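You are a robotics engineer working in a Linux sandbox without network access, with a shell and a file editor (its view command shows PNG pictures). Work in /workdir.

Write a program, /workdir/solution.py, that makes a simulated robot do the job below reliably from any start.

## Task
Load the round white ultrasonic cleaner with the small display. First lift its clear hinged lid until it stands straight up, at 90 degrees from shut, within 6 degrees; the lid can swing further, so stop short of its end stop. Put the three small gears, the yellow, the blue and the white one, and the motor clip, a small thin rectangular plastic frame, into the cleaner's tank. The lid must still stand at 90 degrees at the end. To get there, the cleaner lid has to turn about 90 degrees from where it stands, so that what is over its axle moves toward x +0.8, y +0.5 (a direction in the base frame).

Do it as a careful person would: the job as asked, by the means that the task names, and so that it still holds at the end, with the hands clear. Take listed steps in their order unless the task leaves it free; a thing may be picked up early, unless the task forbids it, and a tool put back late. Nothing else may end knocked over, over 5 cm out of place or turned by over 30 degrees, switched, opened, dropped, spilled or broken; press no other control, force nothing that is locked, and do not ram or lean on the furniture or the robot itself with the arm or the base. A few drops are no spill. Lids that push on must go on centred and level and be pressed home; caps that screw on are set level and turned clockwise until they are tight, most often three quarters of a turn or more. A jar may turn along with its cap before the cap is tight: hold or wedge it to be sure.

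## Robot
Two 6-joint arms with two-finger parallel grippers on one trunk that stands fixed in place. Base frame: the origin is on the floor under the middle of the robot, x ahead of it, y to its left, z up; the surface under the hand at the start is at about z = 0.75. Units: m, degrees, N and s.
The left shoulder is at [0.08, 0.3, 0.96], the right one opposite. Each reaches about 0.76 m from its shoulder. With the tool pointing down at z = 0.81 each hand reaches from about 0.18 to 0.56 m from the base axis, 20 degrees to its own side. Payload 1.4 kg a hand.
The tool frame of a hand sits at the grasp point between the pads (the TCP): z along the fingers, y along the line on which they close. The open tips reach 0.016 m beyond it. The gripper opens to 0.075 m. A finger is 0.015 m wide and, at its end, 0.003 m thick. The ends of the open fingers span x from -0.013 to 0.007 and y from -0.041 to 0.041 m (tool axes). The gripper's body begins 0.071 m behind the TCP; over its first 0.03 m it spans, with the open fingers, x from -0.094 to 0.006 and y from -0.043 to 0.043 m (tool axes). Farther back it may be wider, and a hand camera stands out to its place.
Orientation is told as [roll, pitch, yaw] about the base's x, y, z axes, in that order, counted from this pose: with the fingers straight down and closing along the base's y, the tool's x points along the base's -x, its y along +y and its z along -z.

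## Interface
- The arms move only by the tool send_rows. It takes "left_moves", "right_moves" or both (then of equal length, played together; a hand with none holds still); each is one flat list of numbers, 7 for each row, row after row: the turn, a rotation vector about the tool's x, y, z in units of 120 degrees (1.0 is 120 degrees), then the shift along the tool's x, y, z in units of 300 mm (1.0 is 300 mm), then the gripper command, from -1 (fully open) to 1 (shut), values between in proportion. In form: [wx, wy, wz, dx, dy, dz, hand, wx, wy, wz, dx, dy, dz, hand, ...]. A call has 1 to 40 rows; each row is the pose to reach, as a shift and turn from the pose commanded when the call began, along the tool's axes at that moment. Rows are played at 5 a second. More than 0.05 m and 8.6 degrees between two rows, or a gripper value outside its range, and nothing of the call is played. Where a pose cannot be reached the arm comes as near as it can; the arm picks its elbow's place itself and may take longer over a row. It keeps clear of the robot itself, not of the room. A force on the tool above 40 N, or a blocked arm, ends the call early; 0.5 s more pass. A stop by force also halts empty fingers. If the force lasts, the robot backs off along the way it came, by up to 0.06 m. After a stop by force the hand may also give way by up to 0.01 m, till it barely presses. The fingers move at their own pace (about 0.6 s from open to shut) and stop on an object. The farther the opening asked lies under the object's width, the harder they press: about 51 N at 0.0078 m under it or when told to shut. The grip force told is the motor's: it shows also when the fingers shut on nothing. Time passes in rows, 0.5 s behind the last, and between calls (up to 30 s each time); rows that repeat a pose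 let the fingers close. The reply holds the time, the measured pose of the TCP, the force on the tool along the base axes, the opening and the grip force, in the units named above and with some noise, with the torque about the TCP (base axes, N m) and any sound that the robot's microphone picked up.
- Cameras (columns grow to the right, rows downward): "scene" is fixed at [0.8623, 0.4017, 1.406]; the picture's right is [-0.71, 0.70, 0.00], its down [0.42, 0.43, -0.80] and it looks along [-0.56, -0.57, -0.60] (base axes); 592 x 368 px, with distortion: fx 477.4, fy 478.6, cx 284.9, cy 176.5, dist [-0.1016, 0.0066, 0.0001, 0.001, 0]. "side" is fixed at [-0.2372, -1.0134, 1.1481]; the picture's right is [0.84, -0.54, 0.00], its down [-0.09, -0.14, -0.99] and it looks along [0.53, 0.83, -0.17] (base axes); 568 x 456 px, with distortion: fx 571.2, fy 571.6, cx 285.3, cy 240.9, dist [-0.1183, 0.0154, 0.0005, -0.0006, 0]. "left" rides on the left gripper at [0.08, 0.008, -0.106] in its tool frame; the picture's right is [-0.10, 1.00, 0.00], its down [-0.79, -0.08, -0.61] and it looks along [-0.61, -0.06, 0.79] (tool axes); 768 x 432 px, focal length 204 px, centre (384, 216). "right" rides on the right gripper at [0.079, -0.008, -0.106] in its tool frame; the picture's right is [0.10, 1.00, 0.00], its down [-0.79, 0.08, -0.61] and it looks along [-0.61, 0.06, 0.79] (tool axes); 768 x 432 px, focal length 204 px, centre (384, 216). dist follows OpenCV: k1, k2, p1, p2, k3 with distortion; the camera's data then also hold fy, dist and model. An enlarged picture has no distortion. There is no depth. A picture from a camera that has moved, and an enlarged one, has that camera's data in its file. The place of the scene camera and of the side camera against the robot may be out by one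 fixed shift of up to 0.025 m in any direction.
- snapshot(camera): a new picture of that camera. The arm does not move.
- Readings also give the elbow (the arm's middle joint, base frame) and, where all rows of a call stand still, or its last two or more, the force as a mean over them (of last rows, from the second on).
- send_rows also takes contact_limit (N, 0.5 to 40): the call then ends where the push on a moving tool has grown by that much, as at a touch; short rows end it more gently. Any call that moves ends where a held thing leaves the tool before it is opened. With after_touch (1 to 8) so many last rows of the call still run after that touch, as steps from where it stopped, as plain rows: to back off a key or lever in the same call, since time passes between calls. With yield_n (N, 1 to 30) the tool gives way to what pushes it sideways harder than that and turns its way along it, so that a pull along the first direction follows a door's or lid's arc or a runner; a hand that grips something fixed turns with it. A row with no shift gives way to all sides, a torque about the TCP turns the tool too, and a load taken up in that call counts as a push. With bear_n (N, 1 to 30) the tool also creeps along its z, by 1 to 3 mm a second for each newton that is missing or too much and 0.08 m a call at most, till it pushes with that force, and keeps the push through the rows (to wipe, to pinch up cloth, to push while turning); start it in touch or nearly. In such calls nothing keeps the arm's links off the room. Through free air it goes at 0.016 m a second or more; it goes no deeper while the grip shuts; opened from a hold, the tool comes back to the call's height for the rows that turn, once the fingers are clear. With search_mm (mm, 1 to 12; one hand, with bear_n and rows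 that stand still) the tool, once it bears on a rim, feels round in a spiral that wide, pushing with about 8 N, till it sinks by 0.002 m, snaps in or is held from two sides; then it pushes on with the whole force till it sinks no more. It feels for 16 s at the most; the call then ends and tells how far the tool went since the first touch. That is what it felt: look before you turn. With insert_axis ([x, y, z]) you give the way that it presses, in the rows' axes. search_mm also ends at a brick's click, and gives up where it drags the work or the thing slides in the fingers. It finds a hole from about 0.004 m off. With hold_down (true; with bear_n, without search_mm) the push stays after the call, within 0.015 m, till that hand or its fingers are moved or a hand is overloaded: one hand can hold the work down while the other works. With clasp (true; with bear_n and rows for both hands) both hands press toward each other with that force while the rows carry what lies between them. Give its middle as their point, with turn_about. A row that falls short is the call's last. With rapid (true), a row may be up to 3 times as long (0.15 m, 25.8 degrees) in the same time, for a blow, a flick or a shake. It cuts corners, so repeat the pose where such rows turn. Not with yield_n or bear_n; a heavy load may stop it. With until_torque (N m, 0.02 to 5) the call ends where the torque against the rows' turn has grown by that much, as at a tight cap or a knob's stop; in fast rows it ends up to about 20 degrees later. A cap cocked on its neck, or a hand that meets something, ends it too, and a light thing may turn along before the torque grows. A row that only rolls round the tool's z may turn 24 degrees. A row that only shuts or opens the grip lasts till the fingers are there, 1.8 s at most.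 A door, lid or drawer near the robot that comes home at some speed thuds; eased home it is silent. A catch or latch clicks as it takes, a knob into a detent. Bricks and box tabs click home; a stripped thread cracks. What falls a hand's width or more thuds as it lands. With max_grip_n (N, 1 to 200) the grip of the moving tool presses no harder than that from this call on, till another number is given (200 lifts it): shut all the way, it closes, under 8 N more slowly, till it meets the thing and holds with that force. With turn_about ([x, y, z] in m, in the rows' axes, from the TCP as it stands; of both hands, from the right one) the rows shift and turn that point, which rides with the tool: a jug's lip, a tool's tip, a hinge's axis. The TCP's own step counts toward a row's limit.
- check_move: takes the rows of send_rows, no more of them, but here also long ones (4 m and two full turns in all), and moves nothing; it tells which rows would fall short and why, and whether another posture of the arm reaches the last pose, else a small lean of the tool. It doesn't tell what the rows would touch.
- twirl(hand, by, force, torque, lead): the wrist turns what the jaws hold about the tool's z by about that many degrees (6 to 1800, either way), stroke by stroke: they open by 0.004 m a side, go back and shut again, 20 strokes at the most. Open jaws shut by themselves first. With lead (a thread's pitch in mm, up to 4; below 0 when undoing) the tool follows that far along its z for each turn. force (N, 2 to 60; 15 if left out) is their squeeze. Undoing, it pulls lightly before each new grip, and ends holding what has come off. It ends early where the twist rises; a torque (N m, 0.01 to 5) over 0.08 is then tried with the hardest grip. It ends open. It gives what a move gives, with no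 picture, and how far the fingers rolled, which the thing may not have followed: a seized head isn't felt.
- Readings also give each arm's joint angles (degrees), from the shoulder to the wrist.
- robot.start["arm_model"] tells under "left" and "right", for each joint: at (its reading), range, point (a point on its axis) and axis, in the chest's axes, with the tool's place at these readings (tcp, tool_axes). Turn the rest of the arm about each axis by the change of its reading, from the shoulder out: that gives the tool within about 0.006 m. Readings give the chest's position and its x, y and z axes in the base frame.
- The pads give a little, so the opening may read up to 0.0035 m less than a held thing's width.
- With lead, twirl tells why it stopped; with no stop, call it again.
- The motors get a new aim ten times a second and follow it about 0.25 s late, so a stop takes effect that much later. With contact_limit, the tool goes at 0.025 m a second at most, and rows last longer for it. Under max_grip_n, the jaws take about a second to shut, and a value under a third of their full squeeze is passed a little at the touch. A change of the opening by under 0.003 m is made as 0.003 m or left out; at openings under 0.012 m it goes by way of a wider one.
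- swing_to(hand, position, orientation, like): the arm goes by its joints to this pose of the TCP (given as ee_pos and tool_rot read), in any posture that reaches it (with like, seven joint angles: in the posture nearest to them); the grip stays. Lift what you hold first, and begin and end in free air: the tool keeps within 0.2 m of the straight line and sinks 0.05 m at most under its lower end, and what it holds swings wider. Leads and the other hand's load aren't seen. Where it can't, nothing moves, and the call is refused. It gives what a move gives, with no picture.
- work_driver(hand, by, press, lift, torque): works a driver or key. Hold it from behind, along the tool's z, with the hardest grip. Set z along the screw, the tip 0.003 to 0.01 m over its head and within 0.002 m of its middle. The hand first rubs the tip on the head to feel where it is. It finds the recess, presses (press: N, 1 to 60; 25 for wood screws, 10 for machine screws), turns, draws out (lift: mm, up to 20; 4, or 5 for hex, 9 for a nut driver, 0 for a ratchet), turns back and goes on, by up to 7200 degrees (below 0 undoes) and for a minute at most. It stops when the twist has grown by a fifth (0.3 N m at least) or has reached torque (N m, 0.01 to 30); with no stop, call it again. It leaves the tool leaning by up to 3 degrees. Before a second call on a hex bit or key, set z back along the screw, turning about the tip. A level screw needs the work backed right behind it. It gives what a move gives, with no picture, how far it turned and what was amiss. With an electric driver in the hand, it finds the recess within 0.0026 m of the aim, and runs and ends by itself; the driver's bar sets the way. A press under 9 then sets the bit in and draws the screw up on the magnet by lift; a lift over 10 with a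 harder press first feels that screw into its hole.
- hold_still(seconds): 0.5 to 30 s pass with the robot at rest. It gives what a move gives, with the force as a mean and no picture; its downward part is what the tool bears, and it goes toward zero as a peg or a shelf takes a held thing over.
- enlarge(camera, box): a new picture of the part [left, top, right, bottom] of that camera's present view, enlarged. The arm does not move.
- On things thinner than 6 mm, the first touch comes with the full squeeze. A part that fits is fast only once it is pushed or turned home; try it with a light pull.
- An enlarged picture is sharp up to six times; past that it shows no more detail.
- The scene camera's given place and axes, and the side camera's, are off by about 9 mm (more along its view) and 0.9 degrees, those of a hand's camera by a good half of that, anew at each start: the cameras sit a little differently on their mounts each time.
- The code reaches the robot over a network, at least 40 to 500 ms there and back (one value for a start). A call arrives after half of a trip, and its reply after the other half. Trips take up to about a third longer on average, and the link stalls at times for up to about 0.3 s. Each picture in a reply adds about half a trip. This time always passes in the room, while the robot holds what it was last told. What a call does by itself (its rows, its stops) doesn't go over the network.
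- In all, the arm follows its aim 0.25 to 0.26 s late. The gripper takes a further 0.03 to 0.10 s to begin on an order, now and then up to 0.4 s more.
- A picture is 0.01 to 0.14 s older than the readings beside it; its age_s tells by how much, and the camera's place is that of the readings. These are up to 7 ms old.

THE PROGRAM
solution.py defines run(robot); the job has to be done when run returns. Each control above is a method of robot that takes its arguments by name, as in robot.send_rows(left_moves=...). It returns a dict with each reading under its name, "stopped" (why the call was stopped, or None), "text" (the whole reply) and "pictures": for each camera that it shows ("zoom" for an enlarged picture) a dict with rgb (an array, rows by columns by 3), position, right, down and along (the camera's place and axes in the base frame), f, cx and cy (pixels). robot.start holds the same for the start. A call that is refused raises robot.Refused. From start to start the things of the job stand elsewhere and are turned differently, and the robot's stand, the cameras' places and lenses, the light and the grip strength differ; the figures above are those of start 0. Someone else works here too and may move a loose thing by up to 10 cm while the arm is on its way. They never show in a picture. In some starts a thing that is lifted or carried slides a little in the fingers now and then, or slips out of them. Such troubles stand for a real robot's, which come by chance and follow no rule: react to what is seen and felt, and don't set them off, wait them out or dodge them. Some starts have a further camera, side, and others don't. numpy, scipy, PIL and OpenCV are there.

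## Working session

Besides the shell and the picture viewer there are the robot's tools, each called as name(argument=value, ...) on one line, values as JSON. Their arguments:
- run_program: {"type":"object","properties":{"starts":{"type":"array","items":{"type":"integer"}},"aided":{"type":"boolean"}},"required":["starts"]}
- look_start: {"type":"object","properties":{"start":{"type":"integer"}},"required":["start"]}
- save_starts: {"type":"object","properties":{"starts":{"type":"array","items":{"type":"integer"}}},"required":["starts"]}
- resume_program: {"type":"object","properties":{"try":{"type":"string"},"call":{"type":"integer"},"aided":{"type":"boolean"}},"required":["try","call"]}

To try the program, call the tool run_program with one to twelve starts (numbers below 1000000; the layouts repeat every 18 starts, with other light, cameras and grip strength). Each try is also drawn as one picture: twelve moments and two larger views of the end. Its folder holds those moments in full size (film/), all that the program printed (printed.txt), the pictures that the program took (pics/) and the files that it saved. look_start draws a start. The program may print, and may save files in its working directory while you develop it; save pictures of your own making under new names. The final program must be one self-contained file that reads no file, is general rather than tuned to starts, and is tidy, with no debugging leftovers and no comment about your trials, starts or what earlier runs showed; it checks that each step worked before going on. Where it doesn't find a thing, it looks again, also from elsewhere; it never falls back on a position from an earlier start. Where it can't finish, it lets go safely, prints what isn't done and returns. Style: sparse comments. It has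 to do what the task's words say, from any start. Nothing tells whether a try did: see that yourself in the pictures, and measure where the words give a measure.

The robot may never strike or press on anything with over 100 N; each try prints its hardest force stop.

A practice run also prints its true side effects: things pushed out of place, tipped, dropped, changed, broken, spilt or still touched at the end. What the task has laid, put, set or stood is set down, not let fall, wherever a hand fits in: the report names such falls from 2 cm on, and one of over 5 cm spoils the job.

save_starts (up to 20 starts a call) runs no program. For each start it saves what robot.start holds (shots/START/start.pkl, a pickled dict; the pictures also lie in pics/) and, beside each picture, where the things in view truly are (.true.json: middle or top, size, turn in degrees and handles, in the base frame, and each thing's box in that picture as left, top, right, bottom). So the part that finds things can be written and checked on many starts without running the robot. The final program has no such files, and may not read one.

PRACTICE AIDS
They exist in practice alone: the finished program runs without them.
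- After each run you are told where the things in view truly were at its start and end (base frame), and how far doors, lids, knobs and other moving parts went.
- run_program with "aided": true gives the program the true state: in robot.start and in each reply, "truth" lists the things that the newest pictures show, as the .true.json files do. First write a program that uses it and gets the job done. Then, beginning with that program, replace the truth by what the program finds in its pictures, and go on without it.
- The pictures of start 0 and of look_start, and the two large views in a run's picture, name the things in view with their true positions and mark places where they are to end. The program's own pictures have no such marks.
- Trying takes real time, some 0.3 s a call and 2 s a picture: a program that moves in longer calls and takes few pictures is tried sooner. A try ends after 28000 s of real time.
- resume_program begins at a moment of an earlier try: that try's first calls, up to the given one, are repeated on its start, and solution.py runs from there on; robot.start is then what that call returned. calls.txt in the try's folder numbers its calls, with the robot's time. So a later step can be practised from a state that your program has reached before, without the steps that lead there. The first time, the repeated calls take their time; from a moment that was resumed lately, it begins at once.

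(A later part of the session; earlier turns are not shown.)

```bash
cd /workdir && sed -n 1,520p solution.py
```

```text
"""Open the ultrasonic cleaner's lid to 90 degrees and set three gears and the motor clip into its tank."""
from contextlib import suppress
from functools import cached_property, lru_cache

import cv2
import numpy as np
from scipy import ndimage
from scipy.spatial import cKDTree
from scipy.spatial.transform import Rotation

TABLE, TABLE_STEP = 0.75, 0.005
UP = np.array([0.0, 0.0, 1.0])
DOWNWARD = np.diag([-1.0, 1.0, -1.0])
JOINTS = [0, 1, 3, 4, 5, 6]
RANDOM = np.random.default_rng(0)


class Trouble(Exception):
    """A step that could not be done."""


class Hopeless(Trouble):
    """A step that another try is unlikely to help with."""


def unit(v):
    return v / np.linalg.norm(v, axis=-1, keepdims=True)


def turn(vector):
    return Rotation.from_rotvec(vector).as_matrix()


def turn_of(matrix):
    return Rotation.from_matrix(matrix).as_rotvec()


def squared_up(matrix):
    u, _, v = np.linalg.svd(matrix)
    return u @ v


def heading(v):
    return np.degrees(np.arctan2(v[1], v[0]))


def along(degrees):
    a = np.radians(degrees)
    return np.stack([np.cos(a), np.sin(a), 0 * a], -1)


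def attitude(yaw, tilt):
    """Tool axes with level jaws, the fingers leaning out by tilt toward the heading yaw."""
    yaw, tilt = np.broadcast_arrays(yaw, tilt)
    angles = np.stack([0 * yaw, -tilt, yaw], -1)
    return Rotation.from_euler("xyz", angles, degrees=True).as_matrix() @ DOWNWARD


def skew(v):
    return np.cross(np.eye(3), np.asarray(v)[..., None, :])


def damped_step(jac, miss):
    jt = jac.swapaxes(1, 2)
    return np.linalg.solve(jt @ jac + 2e-5 * np.eye(6), jt @ miss[..., None])[..., 0]


class Chain:
    """Kinematics of one arm; joint angles may come in batches."""

    def __init__(self, model, chest, axes):
        self.home = np.radians(model["at"])[JOINTS]
        self.low, self.high = np.radians(model["range"])[JOINTS].T
        self.points = chest + np.array(model["point"])[JOINTS] @ axes
        self.axes = unit(np.array(model["axis"])[JOINTS] @ axes)
        self.tcp = chest + np.array(model["tcp"]) @ axes
        self.tool = squared_up((np.array(model["tool_axes"]) @ axes).T)
        upper, fore = self.points[2] - self.points[1], self.points[3] - self.points[2]
        straight = self.home[2] - np.arccos(unit(upper) @ unit(fore))
        self.low, self.high = self.low + np.radians(2.5), self.high - np.radians(2.5)
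        self.low[2] = straight + np.radians(13)
        self.skews = skew(self.axes)

    def frames(self, q):
        """TCP, tool axes, and each joint's place and axis."""
        d = np.asarray(q) - self.home
        rot, shift = np.eye(3), np.zeros(d.shape[:-1] + (3,))
        points, axes = [], []
        for j, k in enumerate(self.skews):
            points.append(rot @ self.points[j] + shift)
            axes.append(rot @ self.axes[j] + 0 * shift)
            a = d[..., j, None, None]
            rot = rot @ (np.eye(3) + np.sin(a) * k + (1 - np.cos(a)) * (k @ k))
            shift = points[-1] - rot @ self.points[j]
        return rot @ self.tcp + shift, rot @ self.tool, np.stack(points, -2), np.stack(axes, -2)

    def strain(self, q):
        """A cost for joints near their limits."""
        return np.maximum(0, 1 - np.minimum(q - self.low, self.high - q) / 0.2).sum(-1)

    @staticmethod
    def jacobian(p, points, axes):
        return np.concatenate([np.cross(axes, p[..., None, :] - points), axes], -1).swapaxes(-1, -2)

    def solve(self, p, rot, q=None, frames=None, rounds=30):
        """Joint angles for poses, or for the nearest ones within the joints' limits, and whether they reach them."""
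        p, rot = np.asarray(p, float), np.asarray(rot)
        shape = np.broadcast_shapes(p.shape[:-1], rot.shape[:-2])
        p = np.broadcast_to(p, shape + (3,)).reshape(-1, 3)
        rot = np.broadcast_to(rot, shape + (3, 3)).reshape(-1, 3, 3)
        q = np.broadcast_to(self.home if q is None else q, shape + (6,)).reshape(-1, 6).copy()
        scale = np.array([1, 1, 1, 0.15, 0.15, 0.15])
        for _ in range(rounds):
            at, axes_now, points, axes = (frames or self.frames)(q)
            miss = np.hstack([p - at, turn_of(rot @ axes_now.swapaxes(1, 2))]) * scale
            reached = np.abs(miss).max(1) < 1e-4
            if reached.all():
                break
            jac = self.jacobian(at, points, axes) * scale[:, None]
            step = damped_step(jac, miss)
            free = np.where(step > 0, q < self.high, q > self.low)
            step = step if free.all() else damped_step(jac * free[:, None], miss)
            step /= np.maximum(1, np.abs(step).max(1, keepdims=True) / 0.4)
            q = np.clip(q + step, self.low, self.high)
        return q.reshape(shape + (6,)), reached.reshape(shape)


def plane_grid(centre, half, step, z):
    n = int(round(half / step))
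    offsets = np.arange(-n, n + 1) * step
    x, y = np.meshgrid(centre[0] + offsets, centre[1] + offsets, indexing="ij")
    return np.stack([x, y, np.full_like(x, z)], -1)


def subdivided(corners, steps):
    """A line through corners with so many steps from each to the next."""
    return np.concatenate([corners[:1]] + [np.linspace(a, b, steps + 1)[1:] for a, b in zip(corners, corners[1:])])


def search(cost_of, low, high, first, then):
    """The cheapest values between bounds, and their cost, by random trials round the best so far."""
    tried = RANDOM.uniform(low, high, (first, len(low)))
    for spread in (0.1, 0.06, 0.035):
        best = tried[np.argsort(cost_of(tried))[:then // 12]]
        near = np.repeat(best, 12, 0)
        near += spread * np.subtract(high, low) * RANDOM.normal(size=near.shape)
        tried = np.vstack([best, np.clip(near, low, high)])
    cost = cost_of(tried)
    return tried[cost.argmin()], cost.min()


def climb(score, start, spread, rounds=12, count=100):
    """The values near start with the best score; score takes a batch of them."""
    best, spread = np.array(start, float), np.array(spread, float)
    for _ in range(rounds):
        tried = best + spread * RANDOM.normal(size=(count, len(best)))
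        tried = tried[np.argsort(-score(tried))[:count // 10]]
        best, spread = tried.mean(0), 0.55 * spread + 0.45 * tried.std(0)
    return best, score(best[None])[0]


# Errors of one arm: its joints' offsets, sag and play, the camera's mount, and the places of its base and its tool.
OFFSET, SAG, PLAY, MOUNT, BASE, TOOL = slice(0, 6), slice(6, 10), 10, slice(11, 17), slice(17, 23), slice(23, 26)
ERROR_MEAN = np.r_[[0] * 6, -0.02, -0.012, -0.07, -0.07, -0.002, [0] * 15]
ERROR_SIZE = np.r_[[0.04] * 6, 0.006, 0.008, 0.015, 0.04, 0.0005, np.repeat([0.005, 0.01, 0.006, 0.01, 0.003], 3)]
VIEW_SLACK = np.array([0.0005] * 3 + [0.0018] * 3)


class Model:
    """Where one hand and its camera truly are, given the joint readings."""

    def __init__(self, chain):
        self.chain = chain
        self.errors, self.expected = ERROR_MEAN.copy(), ERROR_MEAN.copy()
        self.last_way = np.zeros(6)
        self.tips_seen = []

    def loads(self, q, last_way=None):
        """The levers of the hand's weight about the joints that sag, and the side of its play that each joint is on."""
        p, rot, points, axes = self.chain.frames(q)
        levers = np.cross(axes, (p + rot @ [-0.03, 0, -0.09])[..., None, :] - points)[..., 2]
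        return levers[..., 1:5], np.clip((self.last_way if last_way is None else last_way) + levers / 0.004, -1, 1)

    def frames(self, q, last_way=None):
        e = self.errors
        levers, sides = self.loads(q, last_way)
        bent = q + e[OFFSET] + e[PLAY] * sides
        bent[..., 1:5] += e[SAG] * levers
        p, rot, points, axes = self.chain.frames(bent)
        lean, foot = turn(e[BASE][3:]), self.chain.points[0]
        shift = foot + e[BASE][:3] - lean @ foot
        return (p + rot @ e[TOOL]) @ lean.T + shift, lean @ rot, points @ lean.T + shift, axes @ lean.T

    def solve(self, p, rot, q=None):
        return self.chain.solve(p, rot, q, self.frames)

    def mount(self, errors=None):
        e = (self.errors if errors is None else errors)[MOUNT]
        return self.camera_place + e[:3], turn(e[3:]) @ self.camera_axes

    def camera(self, q, last_way=None):
        """The camera's place and axes, and how they change with the errors."""
        p, rot, points, axes = self.frames(q, last_way)
        place, mounted = self.mount()
        place = p + rot @ place
        jac = np.zeros((6, len(ERROR_SIZE)))
        jac[:, OFFSET] = self.chain.jacobian(place, points, axes)
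        levers, sides = self.loads(q, last_way)
        jac[:, SAG] = jac[:, 1:5] * levers
        jac[:, PLAY] = jac[:, OFFSET] @ sides
        jac[:, MOUNT] = np.kron(np.eye(2), rot)
        jac[:3, TOOL], jac[:, BASE] = rot, np.eye(6)
        jac[:3, BASE][:, 3:] = -skew(place - self.chain.points[0])
        return place, rot @ mounted, jac

    def tip_misses(self, errors):
        """How far the fingertips are seen from where the mount puts them, in standard errors."""
        place, axes = self.mount(errors)
        local = (np.array([tip for tip, _ in self.tips_seen]) - place) @ axes
        return (local[:, :2] / local[:, 2:] - [ray[:2] for _, ray in self.tips_seen]).ravel() / 0.0008


class View:
    """One standpoint of a hand's camera."""

    def __init__(self, model, q, opening):
        self.model, self.q, self.last_way, self.opening = model, q, model.last_way, opening
        self.slack = np.zeros(6)
        self.links = 0
        self.update()

    def update(self):
        place, axes, self.jac = self.model.camera(self.q, self.last_way)
        self.place, self.axes = place + self.slack[:3], turn(self.slack[3:]) @ axes

    def on_plane(self, rays, z=TABLE):
        d = rays @ self.axes.T
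        return self.place + d * (z - self.place[2]) / np.minimum(d[..., 2:], -1e-3)


def chroma(rgb):
    v = np.log(rgb.astype(np.float32) + 6)
    return np.stack([v[..., 0] - v[..., 1], v[..., 1] - v[..., 2]], -1)


class Picture:
    """A picture, seen from its view's best known camera pose."""

    def __init__(self, data, view):
        self.rgb, self.view = np.ascontiguousarray(data["rgb"]), view
        self.k = np.array([[data["f"], 0, data["cx"] - 0.5], [0, data["f"], data["cy"] - 0.5], [0, 0, 1]])

    def project(self, points):
        local = (points - self.view.place) @ self.view.axes
        return local[..., :2] / np.maximum(local[..., 2:], 1e-4) * self.k[0, 0] + self.k[:2, 2]

    def rays(self, uv):
        return np.concatenate([(uv - self.k[:2, 2]) / self.k[0, 0], np.ones(uv.shape[:-1] + (1,))], -1)

    def sample(self, image, points, outside=np.nan):
        """Values of an image of this picture at a two-dimensional array of points."""
        uv = np.clip(self.project(points), -9, 9999).astype(np.float32)
        return cv2.remap(np.asarray(image, np.float32), uv[..., 0], uv[..., 1], cv2.INTER_LINEAR, borderValue=[outside] * 3)

    @cached_property
    def hidden(self):
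        """Where the hand is in the way."""
        place, axes = self.view.model.mount()
        mask = np.zeros(self.rgb.shape[:2], np.uint8)
        for part in hand_parts(self.view.opening):
            local = ((part[:, None] + 0.002 * np.vstack([np.eye(3), -np.eye(3)])).reshape(-1, 3) - place) @ axes
            uv = local[:, :2] / local[:, 2:] * self.k[0, 0] + self.k[:2, 2]
            cv2.fillConvexPoly(mask, cv2.convexHull(np.round(uv).astype(np.int32)), 1)
        return mask > 0

    @cached_property
    def shade(self):
        grey = cv2.GaussianBlur(self.rgb[..., :2].mean(2, dtype=np.float32), (0, 0), 0.7)
        return np.where(self.hidden, np.nan, np.log(grey + 10)).astype(np.float32)

    @property
    @lru_cache(2)
    def tint(self):
        """Red over green and green over blue, against the table's."""
        return chroma(cv2.GaussianBlur(self.rgb.astype(np.float32), (0, 0), 1.1)) - self.view.model.wood

    @property
    @lru_cache(2)
    def foreign(self):
        """From 0 on bare table to 1 on anything of another colour."""
        red, green = np.moveaxis(self.tint, -1, 0)
        off = np.maximum(np.abs(red - 0.35 * green) / 0.1, np.abs(green) / 0.2) + 2 * (self.shade < 3.5)
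        return np.where(self.hidden, np.nan, np.clip(off - 0.5, 0, 1)).astype(np.float32)

    @cached_property
    def wood(self):
        return cv2.medianBlur((self.foreign < 0.5).astype(np.uint8), 3)


def bare_table(pictures):
    """A grid on the table's plane, and the largest stretch where the pictures show wood; with no pictures, all."""
    grid = plane_grid((0.5, 0), 0.4, TABLE_STEP, TABLE)
    wood = np.array([p.sample(p.wood, grid) for p in pictures]).reshape(-1, *grid.shape[:2])
    bare = (wood > 0.9).sum(0) >= np.maximum(min(2, len(wood)), 0.3 * np.isfinite(wood).sum(0))
    pieces, _ = ndimage.label(ndimage.binary_opening(bare, iterations=2))
    return grid, pieces == np.bincount(pieces.ravel(), minlength=2)[1:].argmax() + 1


def wood_colour(pictures, earlier):
    """The commonest warm tint in a camera's pictures, where the other camera's earlier ones show the table."""
    grid, bare = bare_table(earlier)
    tints = np.vstack([p.sample(chroma(cv2.blur(p.rgb, (5, 5))), grid)[bare] for p in pictures])
    counts, red, green = np.histogram2d(*tints.T, bins=60, range=[[-0.15, 0.5], [0.2, 0.7]])
    i, j = np.unravel_index(ndimage.gaussian_filter(counts, 2).argmax(), counts.shape)
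    return np.float32([red[i:i + 2].mean(), green[j:j + 2].mean()])


def find_fingertips(pictures):
    """Each open fingertip and its ray: the fingers are what stays dark while the view changes."""
    first = pictures[0]
    place, axes = first.view.model.mount()
    steady = np.sort([p.rgb[..., 0] for p in pictures], 0)[-2]
    seen = []
    for side in (-1, 1):
        tip = np.array([0.0055, side * (first.view.opening / 2 + 0.0015), 0.016])
        local = (tip - place) @ axes
        corner = np.round((first.k @ local)[:2] / local[2]).astype(int) - 45
        patch = steady[corner[1]:corner[1] + 100, corner[0]:corner[0] + 90]
        patch = cv2.resize(patch, None, fx=4, fy=4, interpolation=cv2.INTER_LINEAR)
        level = cv2.threshold(patch, 0, 1, cv2.THRESH_OTSU)[0]
        labels, _ = ndimage.label(patch < level)
        finger = labels == np.bincount(labels[-1], minlength=2)[1:].argmax() + 1
        rows, columns = np.nonzero(finger)
        if len(rows) and rows.min() > 0:
            apex = np.array([columns[rows < rows.min() + 6].mean(), rows.min()])
            seen.append((tip, first.rays(corner + (apex + 0.5) / 4 - 0.5)))
    return seen


class Calibration:
    """Finds the arms' errors from the table's grain, matched between views of the hands' cameras."""

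    def __init__(self, models):
        self.models, self.views, self.links, self.anchors = models, [], [], {}
        self.sift = cv2.SIFT_create(2500, contrastThreshold=0.01, edgeThreshold=15)

    def find_features(self, picture):
        view, step = picture.view, 0.0007
        height = view.place[2] - TABLE
        ahead = view.axes[:, 2] * [1, 1, 0]
        grid = plane_grid(view.place + 0.6 * height * ahead, min(0.28, 0.06 + 1.1 * height), step, TABLE)
        usable = picture.sample(picture.wood, grid) > 0.9
        distance = np.linalg.norm(grid - view.place, axis=-1)
        depth = (grid - view.place) @ view.axes[:, 2]
        usable &= (depth * distance / (height * picture.k[0, 0]) < 0.0025) & (distance < 2.3 * height)
        grey = np.log(picture.sample(picture.rgb.sum(2, dtype=np.float32), grid, 0) + 15)
        weight = usable.astype(np.float32)
        grey -= cv2.GaussianBlur(grey * weight, (0, 0), 8) / (cv2.GaussianBlur(weight, (0, 0), 8) + 1e-6)
        grey = np.clip(128 + 500 * grey * weight, 0, 255).astype(np.uint8)
        found = self.sift.detect(grey, cv2.erode(usable.astype(np.uint8), np.ones((9, 9))))
        upright = [cv2.KeyPoint(*k.pt, k.size, 0, k.response, k.octave) for k in {k.pt: k for k in found}.values()]
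        view.rays, view.looks, view.focal = np.zeros((0, 3)), None, picture.k[0, 0]
        if len(upright) > 20:
            upright, view.looks = self.sift.compute(grey, upright)
            spots = grid[0, 0] + np.array([[k.pt[1], k.pt[0], 0] for k in upright]) * step
            view.rays = picture.rays(picture.project(spots))

    def match(self, a, b, reach):
        pa, pb = a.on_plane(a.rays)[:, :2], b.on_plane(b.rays)[:, :2]
        unlike = (a.looks ** 2).sum(1)[:, None] + (b.looks ** 2).sum(1) - 2 * a.looks @ b.looks.T
        apart = np.hypot(pa[:, :1] - pb[:, 0], pa[:, 1:] - pb[:, 1])
        unlike[apart > max(reach, 0.02)] = 1e9
        best, rows = unlike.argmin(1), np.arange(len(pa))
        first = unlike[rows, best].copy()
        unlike[rows, best] = 1e9
        i = np.flatnonzero((first < 0.6 * unlike.min(1)) & (first < 1.2e5) & (apart[rows, best] < reach))
        if len(i) < 15:
            return
        _, agree = cv2.findHomography(pa[i], pb[best[i]], cv2.RANSAC, 0.001)
        i = i[agree.ravel() > 0] if agree is not None else []
        if len(i) >= 15:
            i = np.random.default_rng(0).permutation(i)[:70]
            self.links.append((a, b, a.rays[i], b.rays[best[i]]))

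    def add(self, picture):
        view = picture.view
        self.find_features(picture)
        if view.looks is None:
            return
        tree = cKDTree(view.on_plane(view.rays))
        shared = [np.isfinite(tree.query(v.on_plane(v.rays), distance_upper_bound=0.01)[0]).sum() for v in self.views]
        settled = sum(v.model is view.model and v.links > 0 for v in self.views) >= 5
        for n in np.argsort(shared)[::-1][:7]:
            if shared[n] > 30:
                self.match(view, self.views[n], 0.012 if settled else 0.045)
        self.views.append(view)
        self.adjust()
        sound = [link for link in self.links if np.median(np.abs(self.transfer(*link)[0])) < 1]
        if len(sound) < len(self.links):
            self.links = sound
            self.adjust()
        for v in self.views:
            v.links = sum(v in link[:2] for link in self.links)
        if len(self.anchors) > 1:
            self.hold_frame()

    def fix_frame(self):
        self.anchors = self.anchors or {v: v.place for v in self.views if v.links}

    def hold_frame(self):
        """Slide both arms' bases till the first views lie where they did, so that what they showed stays valid."""
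        now, then = np.array([(v.place, place) for v, place in self.anchors.items()]).swapaxes(0, 1) * [1, 1, 0]
        spread = now - now.mean(0)
        twist = np.cross(spread, then).sum(0) / (spread ** 2).sum()
        for m in self.models:
            step = np.r_[(then - now).mean(0) + np.cross(twist, m.chain.points[0] - now.mean(0)), twist]
            m.errors[BASE] += step
            m.expected[BASE] += step
        for v in self.views:
            v.update()

    @staticmethod
    def transfer(a, b, rays_a, rays_b):
        """Pixel misses in view b of table points of view a, and their change with both poses."""
        spots = a.on_plane(rays_a)
        da, db = spots - a.place, spots - b.place
        local = db @ b.axes
        flat = local[:, :2] / local[:, 2:]
        lens = np.concatenate([np.broadcast_to(np.eye(2), (len(flat), 2, 2)), -flat[..., None]], 2)
        lens = b.focal * lens / local[:, 2, None, None] @ b.axes.T
        slide = lens @ (np.eye(3) - (da / da[:, 2:])[..., None] * UP)
        jac = np.concatenate([slide, -slide @ skew(da), -lens, lens @ skew(db)], 2)
        return b.focal * (flat - rays_b[:, :2]), jac

    def adjust(self):
        n = len(ERROR_SIZE)
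        sizes = np.r_[np.tile(ERROR_SIZE, len(self.models)), np.tile(VIEW_SLACK, len(self.views))]
        means = np.concatenate([m.expected for m in self.models] + [np.zeros(6 * len(self.views))])
        first = n * len(self.models)
        slot = {v: slice(6 * i, 6 * i + 6) for i, v in enumerate(self.views)}
        for soft in (8, 3, 1, 0.6, 0.5, 0.5):
            poses = np.zeros((6 * len(self.views), len(sizes)))
            poses[:, first:] = np.eye(len(poses))
            for v in self.views:
                poses[slot[v], n * self.models.index(v.model):][:, :n] = v.jac
            normal, pull = np.zeros((len(poses), len(poses))), np.zeros(len(poses))
            for a, b, rays_a, rays_b in self.links:
                miss, jac = self.transfer(a, b, rays_a, rays_b)
                weight = np.repeat(1.5 / (1 + (miss ** 2).sum(1) / soft ** 2) ** 2, 2)
                index, jac = np.r_[slot[a], slot[b]], jac.reshape(-1, 12)
                normal[np.ix_(index, index)] += jac.T * weight @ jac
                pull[index] += jac.T @ (weight * miss.ravel())
            values = np.concatenate([m.errors for m in self.models] + [v.slack for v in self.views])
            trust = sizes ** -2.0
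            trust[first:] /= np.repeat(1 + (values[first:] ** 2 * trust[first:]).reshape(-1, 6).sum(1) / 12, 6)
            normal = poses.T @ normal @ poses + np.diag(trust)
            pull = poses.T @ pull + (values - means) * trust
            for i, m in enumerate(self.models):
                if m.tips_seen:
                    miss = m.tip_misses(m.errors)
                    jac = np.array([m.tip_misses(m.errors + d) - miss for d in 1e-6 * np.eye(n)]) / 1e-6
                    normal[n * i:n * i + n, n * i:n * i + n] += jac @ jac.T
                    pull[n * i:n * i + n] += jac @ miss
            values -= np.linalg.solve(normal, pull)
            for i, m in enumerate(self.models):
                m.errors = values[n * i:n * i + n].copy()
            for v in self.views:
                v.slack = values[first:][slot[v]].copy()
                v.update()


# A finger's outline in the tool's x and z, with its thickness there.
FINGER = np.array([[0.007, 0.016, 0.003], [-0.005, 0.016, 0.003], [0.007, -0.012, 0.008], [-0.033, -0.012, 0.008],
                   [0.007, -0.033, 0.017], [-0.055, -0.033, 0.017], [0.007, -0.05, 0.025], [-0.097, -0.05, 0.025],
                   [0.007, -0.068, 0.025], [-0.097, -0.068, 0.025]])
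CAMERA = [(0.074, -0.116), (0.091, -0.103), (0.092, -0.139), (0.108, -0.125)]


def box(low, high):
    return np.array(np.meshgrid(*zip(low, high))).reshape(3, -1).T


def hand_parts(opening):
    """Corners of the hand's convex pieces in the tool frame."""
    parts = []
    for side in (-1, 1):
        for k in range(0, len(FINGER) - 2, 2):
            x, z, thick = FINGER[k:k + 4].T
            parts.append(np.vstack([np.c_[x, side * (opening / 2 + t), z] for t in (0 * thick, thick)]))
    parts.append(box((-0.097, -0.043, -0.09), (0.007, 0.043, -0.062)))
    return parts + [box((-0.073, -0.029, -0.15), (-0.015, 0.029, -0.09))]


def hand_points(opening):
    """Points on the fingers, the gripper's body and the camera in the tool frame, for one or many openings."""
    levels = np.array([16, 13, 9, 4, -3, -12, -19, -26, -33, -37, -41, -45, -50, -68]) / 1000
    back, front = (np.stack([np.interp(levels, edge[:, 1], column) for column in edge.T], 1)
                   for edge in (FINGER[-2::-2], FINGER[::-2]))
    x, z, thick = np.vstack([back, (back + front) / 2, front]).T
    fingers = np.vstack([np.c_[x, side * t, z] for side in (-1, 1) for t in (0 * thick, thick)])
    body = np.array(np.meshgrid(np.linspace(-0.097, 0.007, 5), np.linspace(-0.043, 0.043, 4), [-0.09, -0.062]))
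    stalk = np.linspace([0, 0, -0.1], [0.07, 0, -0.118], 5)
    camera = [(x, y, z) for x, z in CAMERA for y in (-0.02, 0, 0.02)]
    knob = box((-0.093, -0.015, -0.115), (-0.075, 0.015, -0.1))
    shut = np.vstack([fingers, body.reshape(3, -1).T, stalk, camera, knob[::2]])
    travel = np.zeros_like(shut)
    travel[:len(fingers), 1] = np.repeat([-0.5, 0.5], len(fingers) // 2)
    return shut + np.multiply.outer(opening, travel)


def pinch_offset(rot):
    """From the TCP to the spot that the pads close over when the fingertips stand on the table."""
    corners = np.array([[0.007, 0, 0.004], [0.007, 0, 0.013], [0.005, 0, 0.016], [-0.004, 0, 0.016], [-0.012, 0, 0.008]])
    tip = np.vstack([np.linspace(a, b, int(np.linalg.norm(b - a) / 0.0004)) for a, b in zip(corners, corners[1:])])
    tip = tip @ rot.swapaxes(-1, -2)
    lowest = tip[..., 2:].min(-2)
    near = tip[..., 2:] < lowest[..., None, :] + 0.003
    return np.concatenate([(tip[..., :2] * near).sum(-2) / near.sum(-2), lowest], -1)
```

```bash
cd /workdir && sed -n 520,960p solution.py
```

```text
OPEN, EMPTY, NOTHING = 0.075, 0.0025, np.zeros((0, 3))
JOINT_LAG = np.radians([0.18, 0.62, 0.45, 0.22, 0.35, 0.2])
WIDE = (128, 0, 640, 288)


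def camera_pose(data):
    return np.array(data["position"], float), squared_up(np.c_[data["right"], data["down"], data["along"]])


class Arm:
    """One arm: its moves, made in joint space with the joints' friction allowed for, and its camera."""

    def __init__(self, robot, side):
        self.robot, self.side, start = robot, side, robot.start
        self.chain = Chain(start["arm_model"][side], np.array(start["chest position"]), np.array(start["chest axes"]))
        self.model = Model(self.chain)
        place, axes = camera_pose(start["pictures"][side])
        self.model.camera_place = self.chain.tool.T @ (place - self.chain.tcp)
        self.model.camera_axes = self.chain.tool.T @ axes
        self.q, self.in_step = self.chain.home.copy(), True
        self.read(start)
        self.aim, self.asked, self.load = self.q.copy(), OPEN, NOTHING
        self.view = self.way_out = None

    def read(self, reply):
        self.reply = reply
        self.opening = reply[self.side + "_grip_width"]
        self.angles = np.radians(reply[self.side + "_joint angles"])[JOINTS]
        rot = Rotation.from_euler("xyz", reply[self.side + "_tool_rot"], degrees=True).as_matrix() @ DOWNWARD
        self.fuse(np.array(reply[self.side + "_ee_pos"]), rot, 1500)

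    def fuse(self, p, rot, turn_weight):
        """Joint angles from their coarse readings and the finer reading of the pose."""
        q, weight = self.angles.copy(), np.r_[[1e4] * 3, [turn_weight] * 3, [1500] * 6]
        for _ in range(2):
            at, axes_now, points, axes = self.chain.frames(q)
            miss = np.r_[p - at, turn_of(rot @ axes_now.T), self.angles - q]
            jac = np.vstack([self.chain.jacobian(at, points, axes), np.eye(6)])
            q += np.linalg.lstsq(jac * weight[:, None], miss * weight, rcond=None)[0]
        self.model.last_way = np.clip(self.model.last_way + (q - self.q) / 0.002, -1, 1)
        self.q = q

    def pose(self):
        return self.model.frames(self.q)[:2]

    def send(self, aims, opening=None, **options):
        """Play one row for each set of joint angles."""
        self.asked = self.asked if opening is None else opening
        aims = np.vstack([self.aim, np.clip(aims, self.chain.low - 0.03, self.chain.high + 0.03)])
        while (too_long := np.flatnonzero(self.strides(aims, 0.046, 0.14) > 1)).size:
            aims = np.insert(aims, too_long + 1, (aims[too_long] + aims[too_long + 1]) / 2, 0)
        for batch in np.split(aims[1:], range(40, len(aims) - 1, 40)):
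            self.play(batch, **options)
        if self.astray():
            self.play(np.tile(self.aim, (8, 1)))
        if self.astray():
            self.in_step = False
            raise Trouble("the arm did not follow")

    def astray(self):
        return np.abs(self.aim - self.q).max() > 0.2 or self.strides(np.array([self.aim, self.q]), 0.028, 0.08)[0] > 1

    def play(self, aims, **options):
        p0, rot0, _, _ = self.chain.frames(self.aim)
        p, rot, _, _ = self.chain.frames(aims)
        grip = np.full(len(p), np.clip(1 - 2 * self.asked / OPEN, -1, 1))
        rows = np.c_[np.degrees(turn_of(rot0.T @ rot)) / 120, (p - p0) @ rot0 / 0.3, grip]
        self.read(self.robot.send_rows(**{self.side + "_moves": rows.ravel().tolist()}, **options))
        self.aim = aims[-1]
        if self.reply["stopped"]:
            self.aim, self.in_step = self.q.copy(), False
            raise Trouble("the arm was stopped: " + self.reply["stopped"])
        if len(self.load) and self.opening < EMPTY:
            raise Trouble("the fingers have lost their hold")

    def strides(self, path, shift, swing):
        """The steps of a path in units of a shift or a swing of the tool, whichever gives more."""
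        p, rot, _, _ = self.chain.frames(path)
        turned = np.linalg.norm(turn_of(rot[1:] @ rot[:-1].swapaxes(1, 2)), axis=1)
        return np.maximum(np.linalg.norm(np.diff(p, axis=0), axis=1) / shift, turned / swing)

    def regain_step(self):
        """After a stop the commanded pose is unknown: command the present one anew."""
        aim = self.q.copy()
        p, rot, _, _ = self.chain.frames(aim)
        angles = Rotation.from_matrix(rot @ DOWNWARD).as_euler("xyz", degrees=True)
        self.read(self.robot.swing_to(hand=self.side, position=p.tolist(), orientation=angles.tolist(),
                                      like=list(self.reply[self.side + "_joint angles"])))
        self.aim, self.in_step = aim, True

    def follow(self, path, speed=0.03, opening=None, **options):
        """Go through the joint angles of path, easing in and out, at most speed metres a row."""
        fine = subdivided(np.vstack([self.q, path]), 12)
        cost = np.maximum(self.strides(fine, speed, min(0.115, 9 * speed)), np.abs(np.diff(fine, axis=0)).max(1) / 0.13)
        clock = np.r_[0, np.cumsum(cost + 1e-9)]
        count = int(np.ceil(clock[-1])) + 2
        pace = np.minimum(np.minimum(np.arange(1, count + 1), np.arange(count, 0, -1)) / 3, 1)
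        while pace.sum() < clock[-1]:
            pace = np.insert(pace, len(pace) // 2, 1)
        ticks = np.cumsum(pace) / pace.sum() * clock[-1]
        wanted = np.stack([np.interp(ticks, clock, column) for column in fine.T], 1)
        lead, aims = np.clip((self.aim - self.q) / JOINT_LAG, -1, 1), []
        for before, now in zip(np.vstack([self.q, wanted]), wanted):
            lead = np.clip(lead + (now - before) / 0.002, -1, 1)
            aims.append(now + lead * JOINT_LAG)
        self.send(np.array(aims + aims[-1:]), opening, **options)

    def reach(self, p, rot):
        """Joint angles for poses in the arm's usual posture, and whether they reach them."""
        seed = self.chain.home + np.zeros(np.shape(p)[:-1] + (1,))
        out = p - self.chain.points[0]
        seed[..., 0] = np.arctan2(out[..., 1], out[..., 0])
        return self.model.solve(p, rot, seed)

    def straight(self, p, rot, start=None):
        """Joint angles along the straight way to a pose."""
        start = self.q if start is None else start
        p0, rot0, _, _ = self.model.frames(start)
        swing = turn_of(rot @ rot0.T)
        n = int(max(np.linalg.norm(p - p0) / 0.01, np.linalg.norm(swing) / 0.08)) + 1
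        share = np.arange(1, n + 1)[:, None] / n
        return self.model.solve(p0 + share * (p - p0), turn(share * swing) @ rot0, start)[0]

    def go(self, p, rot, speed, opening=None):
        self.follow(self.straight(p, rot), speed, opening)

    def close_in(self, p, rot, back, within, press=0.0):
        """Go straight to a pose; where friction leaves the tool off it, go back a little and aim beyond."""
        bias = np.zeros(3)
        for attempt in range(5):
            self.go(p + bias - press * UP, rot, 0.008)
            miss = p - self.pose()[0]
            miss[2] *= not press
            if np.linalg.norm(miss @ rot / within) < 1 + 0.15 * attempt:
                return
            if attempt and np.linalg.norm(miss) > 0.012:
                break
            bias += 0.6 * np.clip(miss, -0.004, 0.004)
            self.go(p + bias + back, rot, 0.012)
        raise Trouble("the hand does not get to its place")

    def set_jaws(self, opening, rows=3, **options):
        """The joints are eased first: under strain the hand would slide as the fingers move."""
        self.send(np.tile(self.q, (2, 1)))
        self.send(np.tile(self.aim, (rows, 1)), opening, **options)

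    def look(self, window):
        """A picture of a window of the camera's field, taken at rest."""
        for _ in range(3):
            data = self.robot.enlarge(camera=self.side, box=[float(v) for v in window])["pictures"]["zoom"]
            place, axes = camera_pose(data)
            rot, before = axes @ self.model.camera_axes.T, self.q
            self.fuse(place - rot @ self.model.camera_place, rot, 3000)
            if np.abs(self.q - before).max() < 0.002:
                break
        return Picture(data, View(self.model, self.q, self.opening))

    def look_at(self, point, radius):
        """An enlarged picture of a ball around a point, taken from the place of the last wide one."""
        local = (point - self.view.place) @ self.view.axes
        centre = np.array([384, 216]) + 204 * local[:2] / max(local[2], 0.02)
        half = np.clip(204 * radius * np.linalg.norm(local) / max(local[2], 0.02) ** 2, 36, 200) * np.array([16 / 9, 1])
        centre = np.clip(centre, half, [768, 432] - half)
        picture = self.look((*(centre - half), *(centre + half)))
        picture.view.slack = self.view.slack
        picture.view.update()
        return picture

    def drift(self, p):
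        """How far the hand, near the last view, truly is from where the model puts it."""
        return self.view.slack[:3] + np.cross(self.view.slack[3:], p - self.view.place)


# The cleaner, measured from the middle of its rim with x toward the lid's tab.
BODY, MOUTH, LID, RIM, DEPTH = 0.066, 0.053, 0.063, 0.088, 0.057
LID_ANGLES = np.arange(0, 108, 0.5)
BAND = (-0.0154, -0.0084)
PIVOT = np.array([-0.069, 0, 0.003])
TAB = np.array([[0.0597, -0.0127, 0.001], [0.0762, 0.0127, 0.005]])
HINGE = np.array([[-0.073, -0.013, 0.001], [-0.055, 0.013, 0.006]])
DISPLAY = np.array([[0.0747, -0.0363, -0.052], [0.095, 0.0055, -0.052]])
PANEL = np.array([[0.05, -0.047, -RIM], [0.103, 0.044, -0.049]])


def outline(corners, eye, count=8):
    """Points round a flat box as it is seen from eye, and the outward directions across the view."""
    middle, half = corners.mean(0), (corners[1] - corners[0]) / 2
    out = np.repeat([[1, 0, 0], [-1, 0, 0], [0, 1, 0], [0, -1, 0]], count, 0)
    edge = np.cross(UP, out)
    points = middle + half * (out + edge * np.tile(np.linspace(-0.8, 0.8, count), 4)[:, None])
    across = unit(np.cross(edge, points - eye))
    across *= np.where((across * out).sum(1, keepdims=True) < 0, -1, 1)
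    return points + half * UP * np.sign(across), across


def contrast(picture, points, across, width, full=0.5):
    """How much lighter the picture is on the side that across points to, from -1 to 1."""
    light, dark = (picture.sample(picture.shade, points + side * width * across) for side in (1, -1))
    return np.tanh((light - dark) / full)


def band_spots(pictures):
    """The likeliest places of the cleaner, by its dark band, best first."""
    step = 0.003
    grid = plane_grid((0.5, 0), 0.45, step, TABLE + RIM + np.mean(BAND))
    i, j = np.indices(grid.shape[:2], dtype=np.float32)
    votes = 0
    for p in pictures:
        below, band, above = (p.sample(p.shade, grid + z * UP) for z in (-0.008, 0, 0.008))
        ridge = np.nan_to_num(np.clip(np.minimum(below, above) - band, -0.1, 0.4))
        facing = np.arctan2(p.view.place[1] - grid[..., 1], p.view.place[0] - grid[..., 0])
        angles = (np.float32(facing + a) for a in np.radians(np.arange(-60, 61, 5)))
        seen = sum(cv2.remap(ridge, j + BODY / step * np.sin(a), i + BODY / step * np.cos(a), cv2.INTER_LINEAR)
                   for a in angles)
        votes = votes + np.maximum(seen / 25, 0) ** 2
    peaks = (votes == ndimage.maximum_filter(votes, 21)) & (votes > max(0.015, 0.4 * votes.max()))
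    return grid[peaks][np.argsort(-votes[peaks])][:3]


class Cleaner:
    """The cleaner's pose and its lid's angle, fitted to edges in pictures."""

    def __init__(self, spot, angle):
        self.pose = np.array([spot[0], spot[1], TABLE + RIM, 0, 0, 0])
        self.angle = angle

    @staticmethod
    def axes_of(pose):
        return turn(pose[..., 3:] * [1, 1, 0]) @ turn(pose[..., 3:] * UP)

    @property
    def middle(self):
        return self.pose[:3]

    @property
    def axes(self):
        return self.axes_of(self.pose)

    def lid_frame(self, angle):
        """Origin and axes that carry the shut lid's measures to this angle."""
        swing = turn(np.radians(angle)[..., None] * [0, -1, 0])
        return self.middle + (PIVOT - swing @ PIVOT) @ self.axes.T, self.axes @ swing

    @property
    def floor(self):
        return self.middle - DEPTH * self.axes[:, 2]

    def off_centre(self, points):
        return np.linalg.norm((points - self.middle)[..., :2], axis=-1)

    def in_sight(self, points, eye, margin):
        """Whether points in the tank are seen from eye with a margin to the rim."""
        crossing = points + (eye - points) * (self.middle[2] + 0.003 - points[..., 2:]) / (eye - points)[..., 2:]
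        return self.off_centre(crossing) < MOUTH - margin

    def angle_of(self, point):
        """The angle at which the lid's plane passes through a point."""
        x, _, z = (point - self.middle) @ self.axes - PIVOT
        return np.degrees(np.arctan2(z, x))

    def edges(self, picture, fittings):
        """The edges that a picture should show: points, directions across, and whether their sign is known."""
        eye = (picture.view.place - self.middle) @ self.axes
        ring = along(np.arange(0, 360, 5))
        near = ring[ring @ eye > BODY + 0.015]
        edges = [(near * BODY + z * UP, 0 * near + side * UP, True) for z, side in zip(BAND, (-1, 1))]
        edges.append((ring * MOUTH, 0.7 * ring, False))
        if fittings:
            points, across = outline(DISPLAY, eye, 12)
            to_eye = (eye - points) / (eye - points)[:, 2:]
            sight = points[:, None] + to_eye[:, None] * np.linspace(0, -DISPLAY[0, 2], 8)[:, None]
            seen = np.linalg.norm(sight[..., :2], axis=-1).min(1) > BODY + 0.002
            edges.append((points[seen], across[seen], True))
            if self.angle < 1:
                edges += [(*outline(corners, eye), True) for corners in (TAB, HINGE)]
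        return [edge for edge in edges if len(edge[0])]

    def scorer(self, pictures, widths, fittings=True):
        """A function that tells how well poses near the present one agree with the pictures."""
        expected = [(picture, edge) for picture in pictures for edge in self.edges(picture, fittings)]

        def score(poses):
            axes, total = self.axes_of(poses).swapaxes(1, 2), 0
            for picture, (points, across, signed) in expected:
                for width in widths:
                    seen = contrast(picture, poses[:, None, :3] + points @ axes, across @ axes, width)
                    total = total + np.nansum(seen - 0.15 if signed else 0.5 * np.abs(seen) - 0.1, 1)
            return total / len(widths) - 0.5 * ((poses[:, 3:5] / 0.03) ** 2).sum(1)
        return score

    def fit(self, pictures):
        """Find the pose from a rough place. Gives the score for each picture."""
        for widths, size in (((0.002, 0.004), 0.003), ((0.0007, 0.002), 0.001), ((0.0006, 0.0015), 0.0005)):
            self.pose = climb(self.scorer(pictures, widths, False), self.pose, size * np.array([1, 1, 1, 10, 10, 0]))[0]
        yaws, scores = np.radians(np.arange(0, 360, 10)), []
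        for yaw in yaws:
            self.pose[5] = yaw
            poses = self.pose + np.radians(np.arange(-5, 5.0))[:, None] * np.eye(6)[5]
            scores.append(self.scorer(pictures, (0.001, 0.002))(poses).max())
        self.pose[5] = yaws[np.argmax(scores)]
        self.pose, score = climb(self.scorer(pictures, (0.0008, 0.002)), self.pose, [0] * 5 + [0.06], 8, 50)
        return score / len(pictures)

    def in_view(self, picture):
        points = self.middle + np.vstack([edge[0] for edge in self.edges(picture, True)]) @ self.axes.T
        return np.isfinite(picture.sample(picture.shade, points[None])).sum() > 50

    def shift_seen(self, picture):
        """How far off its place a picture shows the cleaner, or None if it is not there."""
        score = self.scorer([picture], (0.0008, 0.002))

        def plausible(poses):
            return score(poses) - ((poses - self.pose) ** 2).sum(1) / 0.0025 ** 2
        pose, total = climb(plausible, self.pose, [0.003] * 3 + [0] * 3, 14, 200)
        return (pose - self.pose)[:3] if total > 4 else None

    def lid_scores(self, picture, shift):
        """How well a picture shows the lid's dark tab at each of the lid's angles."""
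        aside, scores = shift + np.linspace(-0.005, 0.005, 11)[:, None, None] * self.axes[:, 1], []
        for origin, axes in zip(*self.lid_frame(LID_ANGLES)):
            points, across = outline(TAB, (picture.view.place - shift - origin) @ axes)
            seen = contrast(picture, aside + origin + points @ axes.T, across @ axes.T, 0.0012, 0.4)
            sides = np.nan_to_num(seen).reshape(len(aside), 4, -1).mean(2)
            scores.append((sides.mean(1) + sides.min(1)).max())
        return np.array(scores)

    def distance(self, points, lid=True):
        """Signed distance of points from the cleaner."""
        local = (points - self.middle) @ self.axes
        r, z = np.hypot(local[..., 0], local[..., 1]), local[..., 2]
        wall = np.maximum(r - BODY, MOUTH + 0.05 * np.minimum(z, 0) - r)
        gaps = [corner_distance(wall, z), corner_distance(r - BODY, z + DEPTH), box_distance(local, PANEL),
                box_distance(local, HINGE)]
        if lid:
            gaps.append(self.lid_distance(points, self.angle))
        return np.min(gaps, 0)

    def lid_distance(self, points, angle, tab=True):
        origin, axes = self.lid_frame(angle)
        local = (points - origin[..., None, :]) @ axes
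        disc = corner_distance(np.hypot(local[..., 0], local[..., 1]) - LID, np.abs(local[..., 2] - 0.0035) - 0.0035)
        return np.minimum(disc, box_distance(local, TAB)) if tab else disc


def corner_distance(*beyond):
    """Signed distance from a solid, given how far points lie beyond each of its square sides."""
    return np.sqrt(sum(np.maximum(b, 0) ** 2 for b in beyond)) + np.minimum(np.max(beyond, 0), 0)


def box_distance(points, corners):
    return corner_distance(*np.moveaxis(np.maximum(corners[0] - points, points - corners[1]), -1, 0))


# For each gear: its teeth, the radius at which they show best, and the range of its green-over-blue tint.
GEARS = {"yellow gear": (31, 0.0084, (-0.17, 1.5)), "blue gear": (26, 0.0073, (-1.8, -0.5)),
         "white gear": (29, 0.0079, (-0.55, -0.24))}
CLIP = "motor clip"
PARTS = [*GEARS, CLIP]
BARS, CLIP_HALF = np.array([0.0165, 0.012]), np.array([0.0205, 0.016])
DISC_TOP, BAR_TOP, TANK_STEP = 0.003, 0.0045, 0.0005


class Sighting:
    """A part seen in a picture; the clip's yaw is the heading of its long sides."""

    def __init__(self, name, place, score, yaw=0.0):
        self.name, self.place, self.score, self.yaw = name, place, score, yaw
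        self.picture, self.tumbled = None, False

    def half_width(self, direction):
        if self.name != CLIP:
            return GEARS[self.name][1] + 0.0006 + 0 * direction[..., 0]
        return np.abs(direction @ along(np.array([self.yaw, self.yaw + 90])).T) @ CLIP_HALF

    def fills(self, opening, direction):
        """Whether jaws that have shut along a direction stand as they do with a full hold on the part."""
        least = CLIP_HALF[1] - 0.001 if self.name == CLIP else GEARS[self.name][1]
        return (0.004 if self.tumbled else 2 * least - 0.0012) < opening < 2 * self.half_width(direction) + 0.003

    def corners(self, margin=0.0):
        """Points that enclose the part."""
        if self.name == CLIP:
            half = np.r_[CLIP_HALF + 2 * margin, 0]
            ring = box(-half, half)[::2] @ turn(np.radians(self.yaw) * UP).T
        else:
            ring = along(np.arange(0, 360, 45)) * (GEARS[self.name][1] + 0.001 + margin)
        return np.vstack([self.place + ring + z * UP for z in (0, 0.007)])


def offsets(half, step):
    return plane_grid((0, 0), half, step, 0)[..., :2]


def mean_over(image, where):
    return cv2.filter2D(image, -1, np.float32(where / where.sum()))


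def frame_kernel(yaw, step, gap, width):
    """Weights that take the mean beside the clip's bars from the mean on them, inside and outside."""
    xy = offsets(0.024 + gap, step) @ along(np.array([yaw, yaw + 90]))[:, :2].T
    beyond = (np.abs(xy) - BARS).max(-1)
    on, inner, outer = (np.exp(-((beyond - d) / width) ** 2) for d in (0, -gap, gap))
    return np.float32(on / on.sum() - inner / inner.sum()), np.float32(on / on.sum() - outer / outer.sum())


def tint_fits(name, tint):
    low, high = GEARS[name][2]
    red, green = np.moveaxis(tint, -1, 0)
    return np.clip(1 + np.minimum(green - low, high - green) / 0.1, 0, 1) * (red < 0.15 * np.maximum(green, 0))


def peaks(name, scores, grid, least, yaws=None):
    top = (scores == cv2.dilate(scores, np.ones((25, 25)))) & (scores > least)
    floor = np.array([1, 1, 0])
    return [Sighting(name, grid[i, j] * floor + TABLE * UP, scores[i, j], 0 if yaws is None else yaws[i, j])
            for i, j in np.argwhere(top)[:20]]


def glimpses(picture, centre, half):
    """Things on the table that have the size, shape and colour of one of the parts."""
    step = 0.001
    grid = plane_grid(centre, half, step, TABLE + DISC_TOP)
    foreign = np.nan_to_num(picture.sample(picture.foreign, grid), nan=0.5)
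    tint = picture.sample(picture.tint, grid, 0)
    shade = picture.sample(np.nan_to_num(picture.shade), grid, 0)
    r = np.linalg.norm(offsets(0.015, step), axis=-1)
    disc, core, ring = r < 0.0068, r < 0.005, (r > 0.0115) & (r < 0.0145)
    blob = mean_over(foreign, disc) - mean_over(foreign, ring)
    lighter = mean_over(shade, core) - mean_over(shade, ring)
    found = []
    for name in GEARS:
        bright = np.clip((lighter + (1.0 if name == "blue gear" else 0.35)) / 0.3, 0, 1)
        found += peaks(name, np.float32(blob * bright * tint_fits(name, mean_over(tint, core))), grid, 0.35)
    usual = cv2.medianBlur(np.uint8(40 * np.nan_to_num(picture.shade, nan=4.5)), 15) / 40
    bars = np.fmax(foreign, picture.sample(np.clip((usual - picture.shade - 0.1) / 0.35, 0, 1), grid))
    bars = np.maximum(bars - cv2.dilate(cv2.morphologyEx(foreign, cv2.MORPH_OPEN, np.uint8(disc)), np.ones((5, 5))), 0)
    yaws = np.arange(0, 180, 10)
    kernels = (frame_kernel(yaw, step, 0.0055, 0.0012) for yaw in yaws)
    frames = np.array([np.minimum(*(cv2.filter2D(bars, -1, k) for k in pair)) for pair in kernels])
    return found + peaks(CLIP, frames.max(0), grid, 0.3, yaws[frames.argmax(0)])
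```

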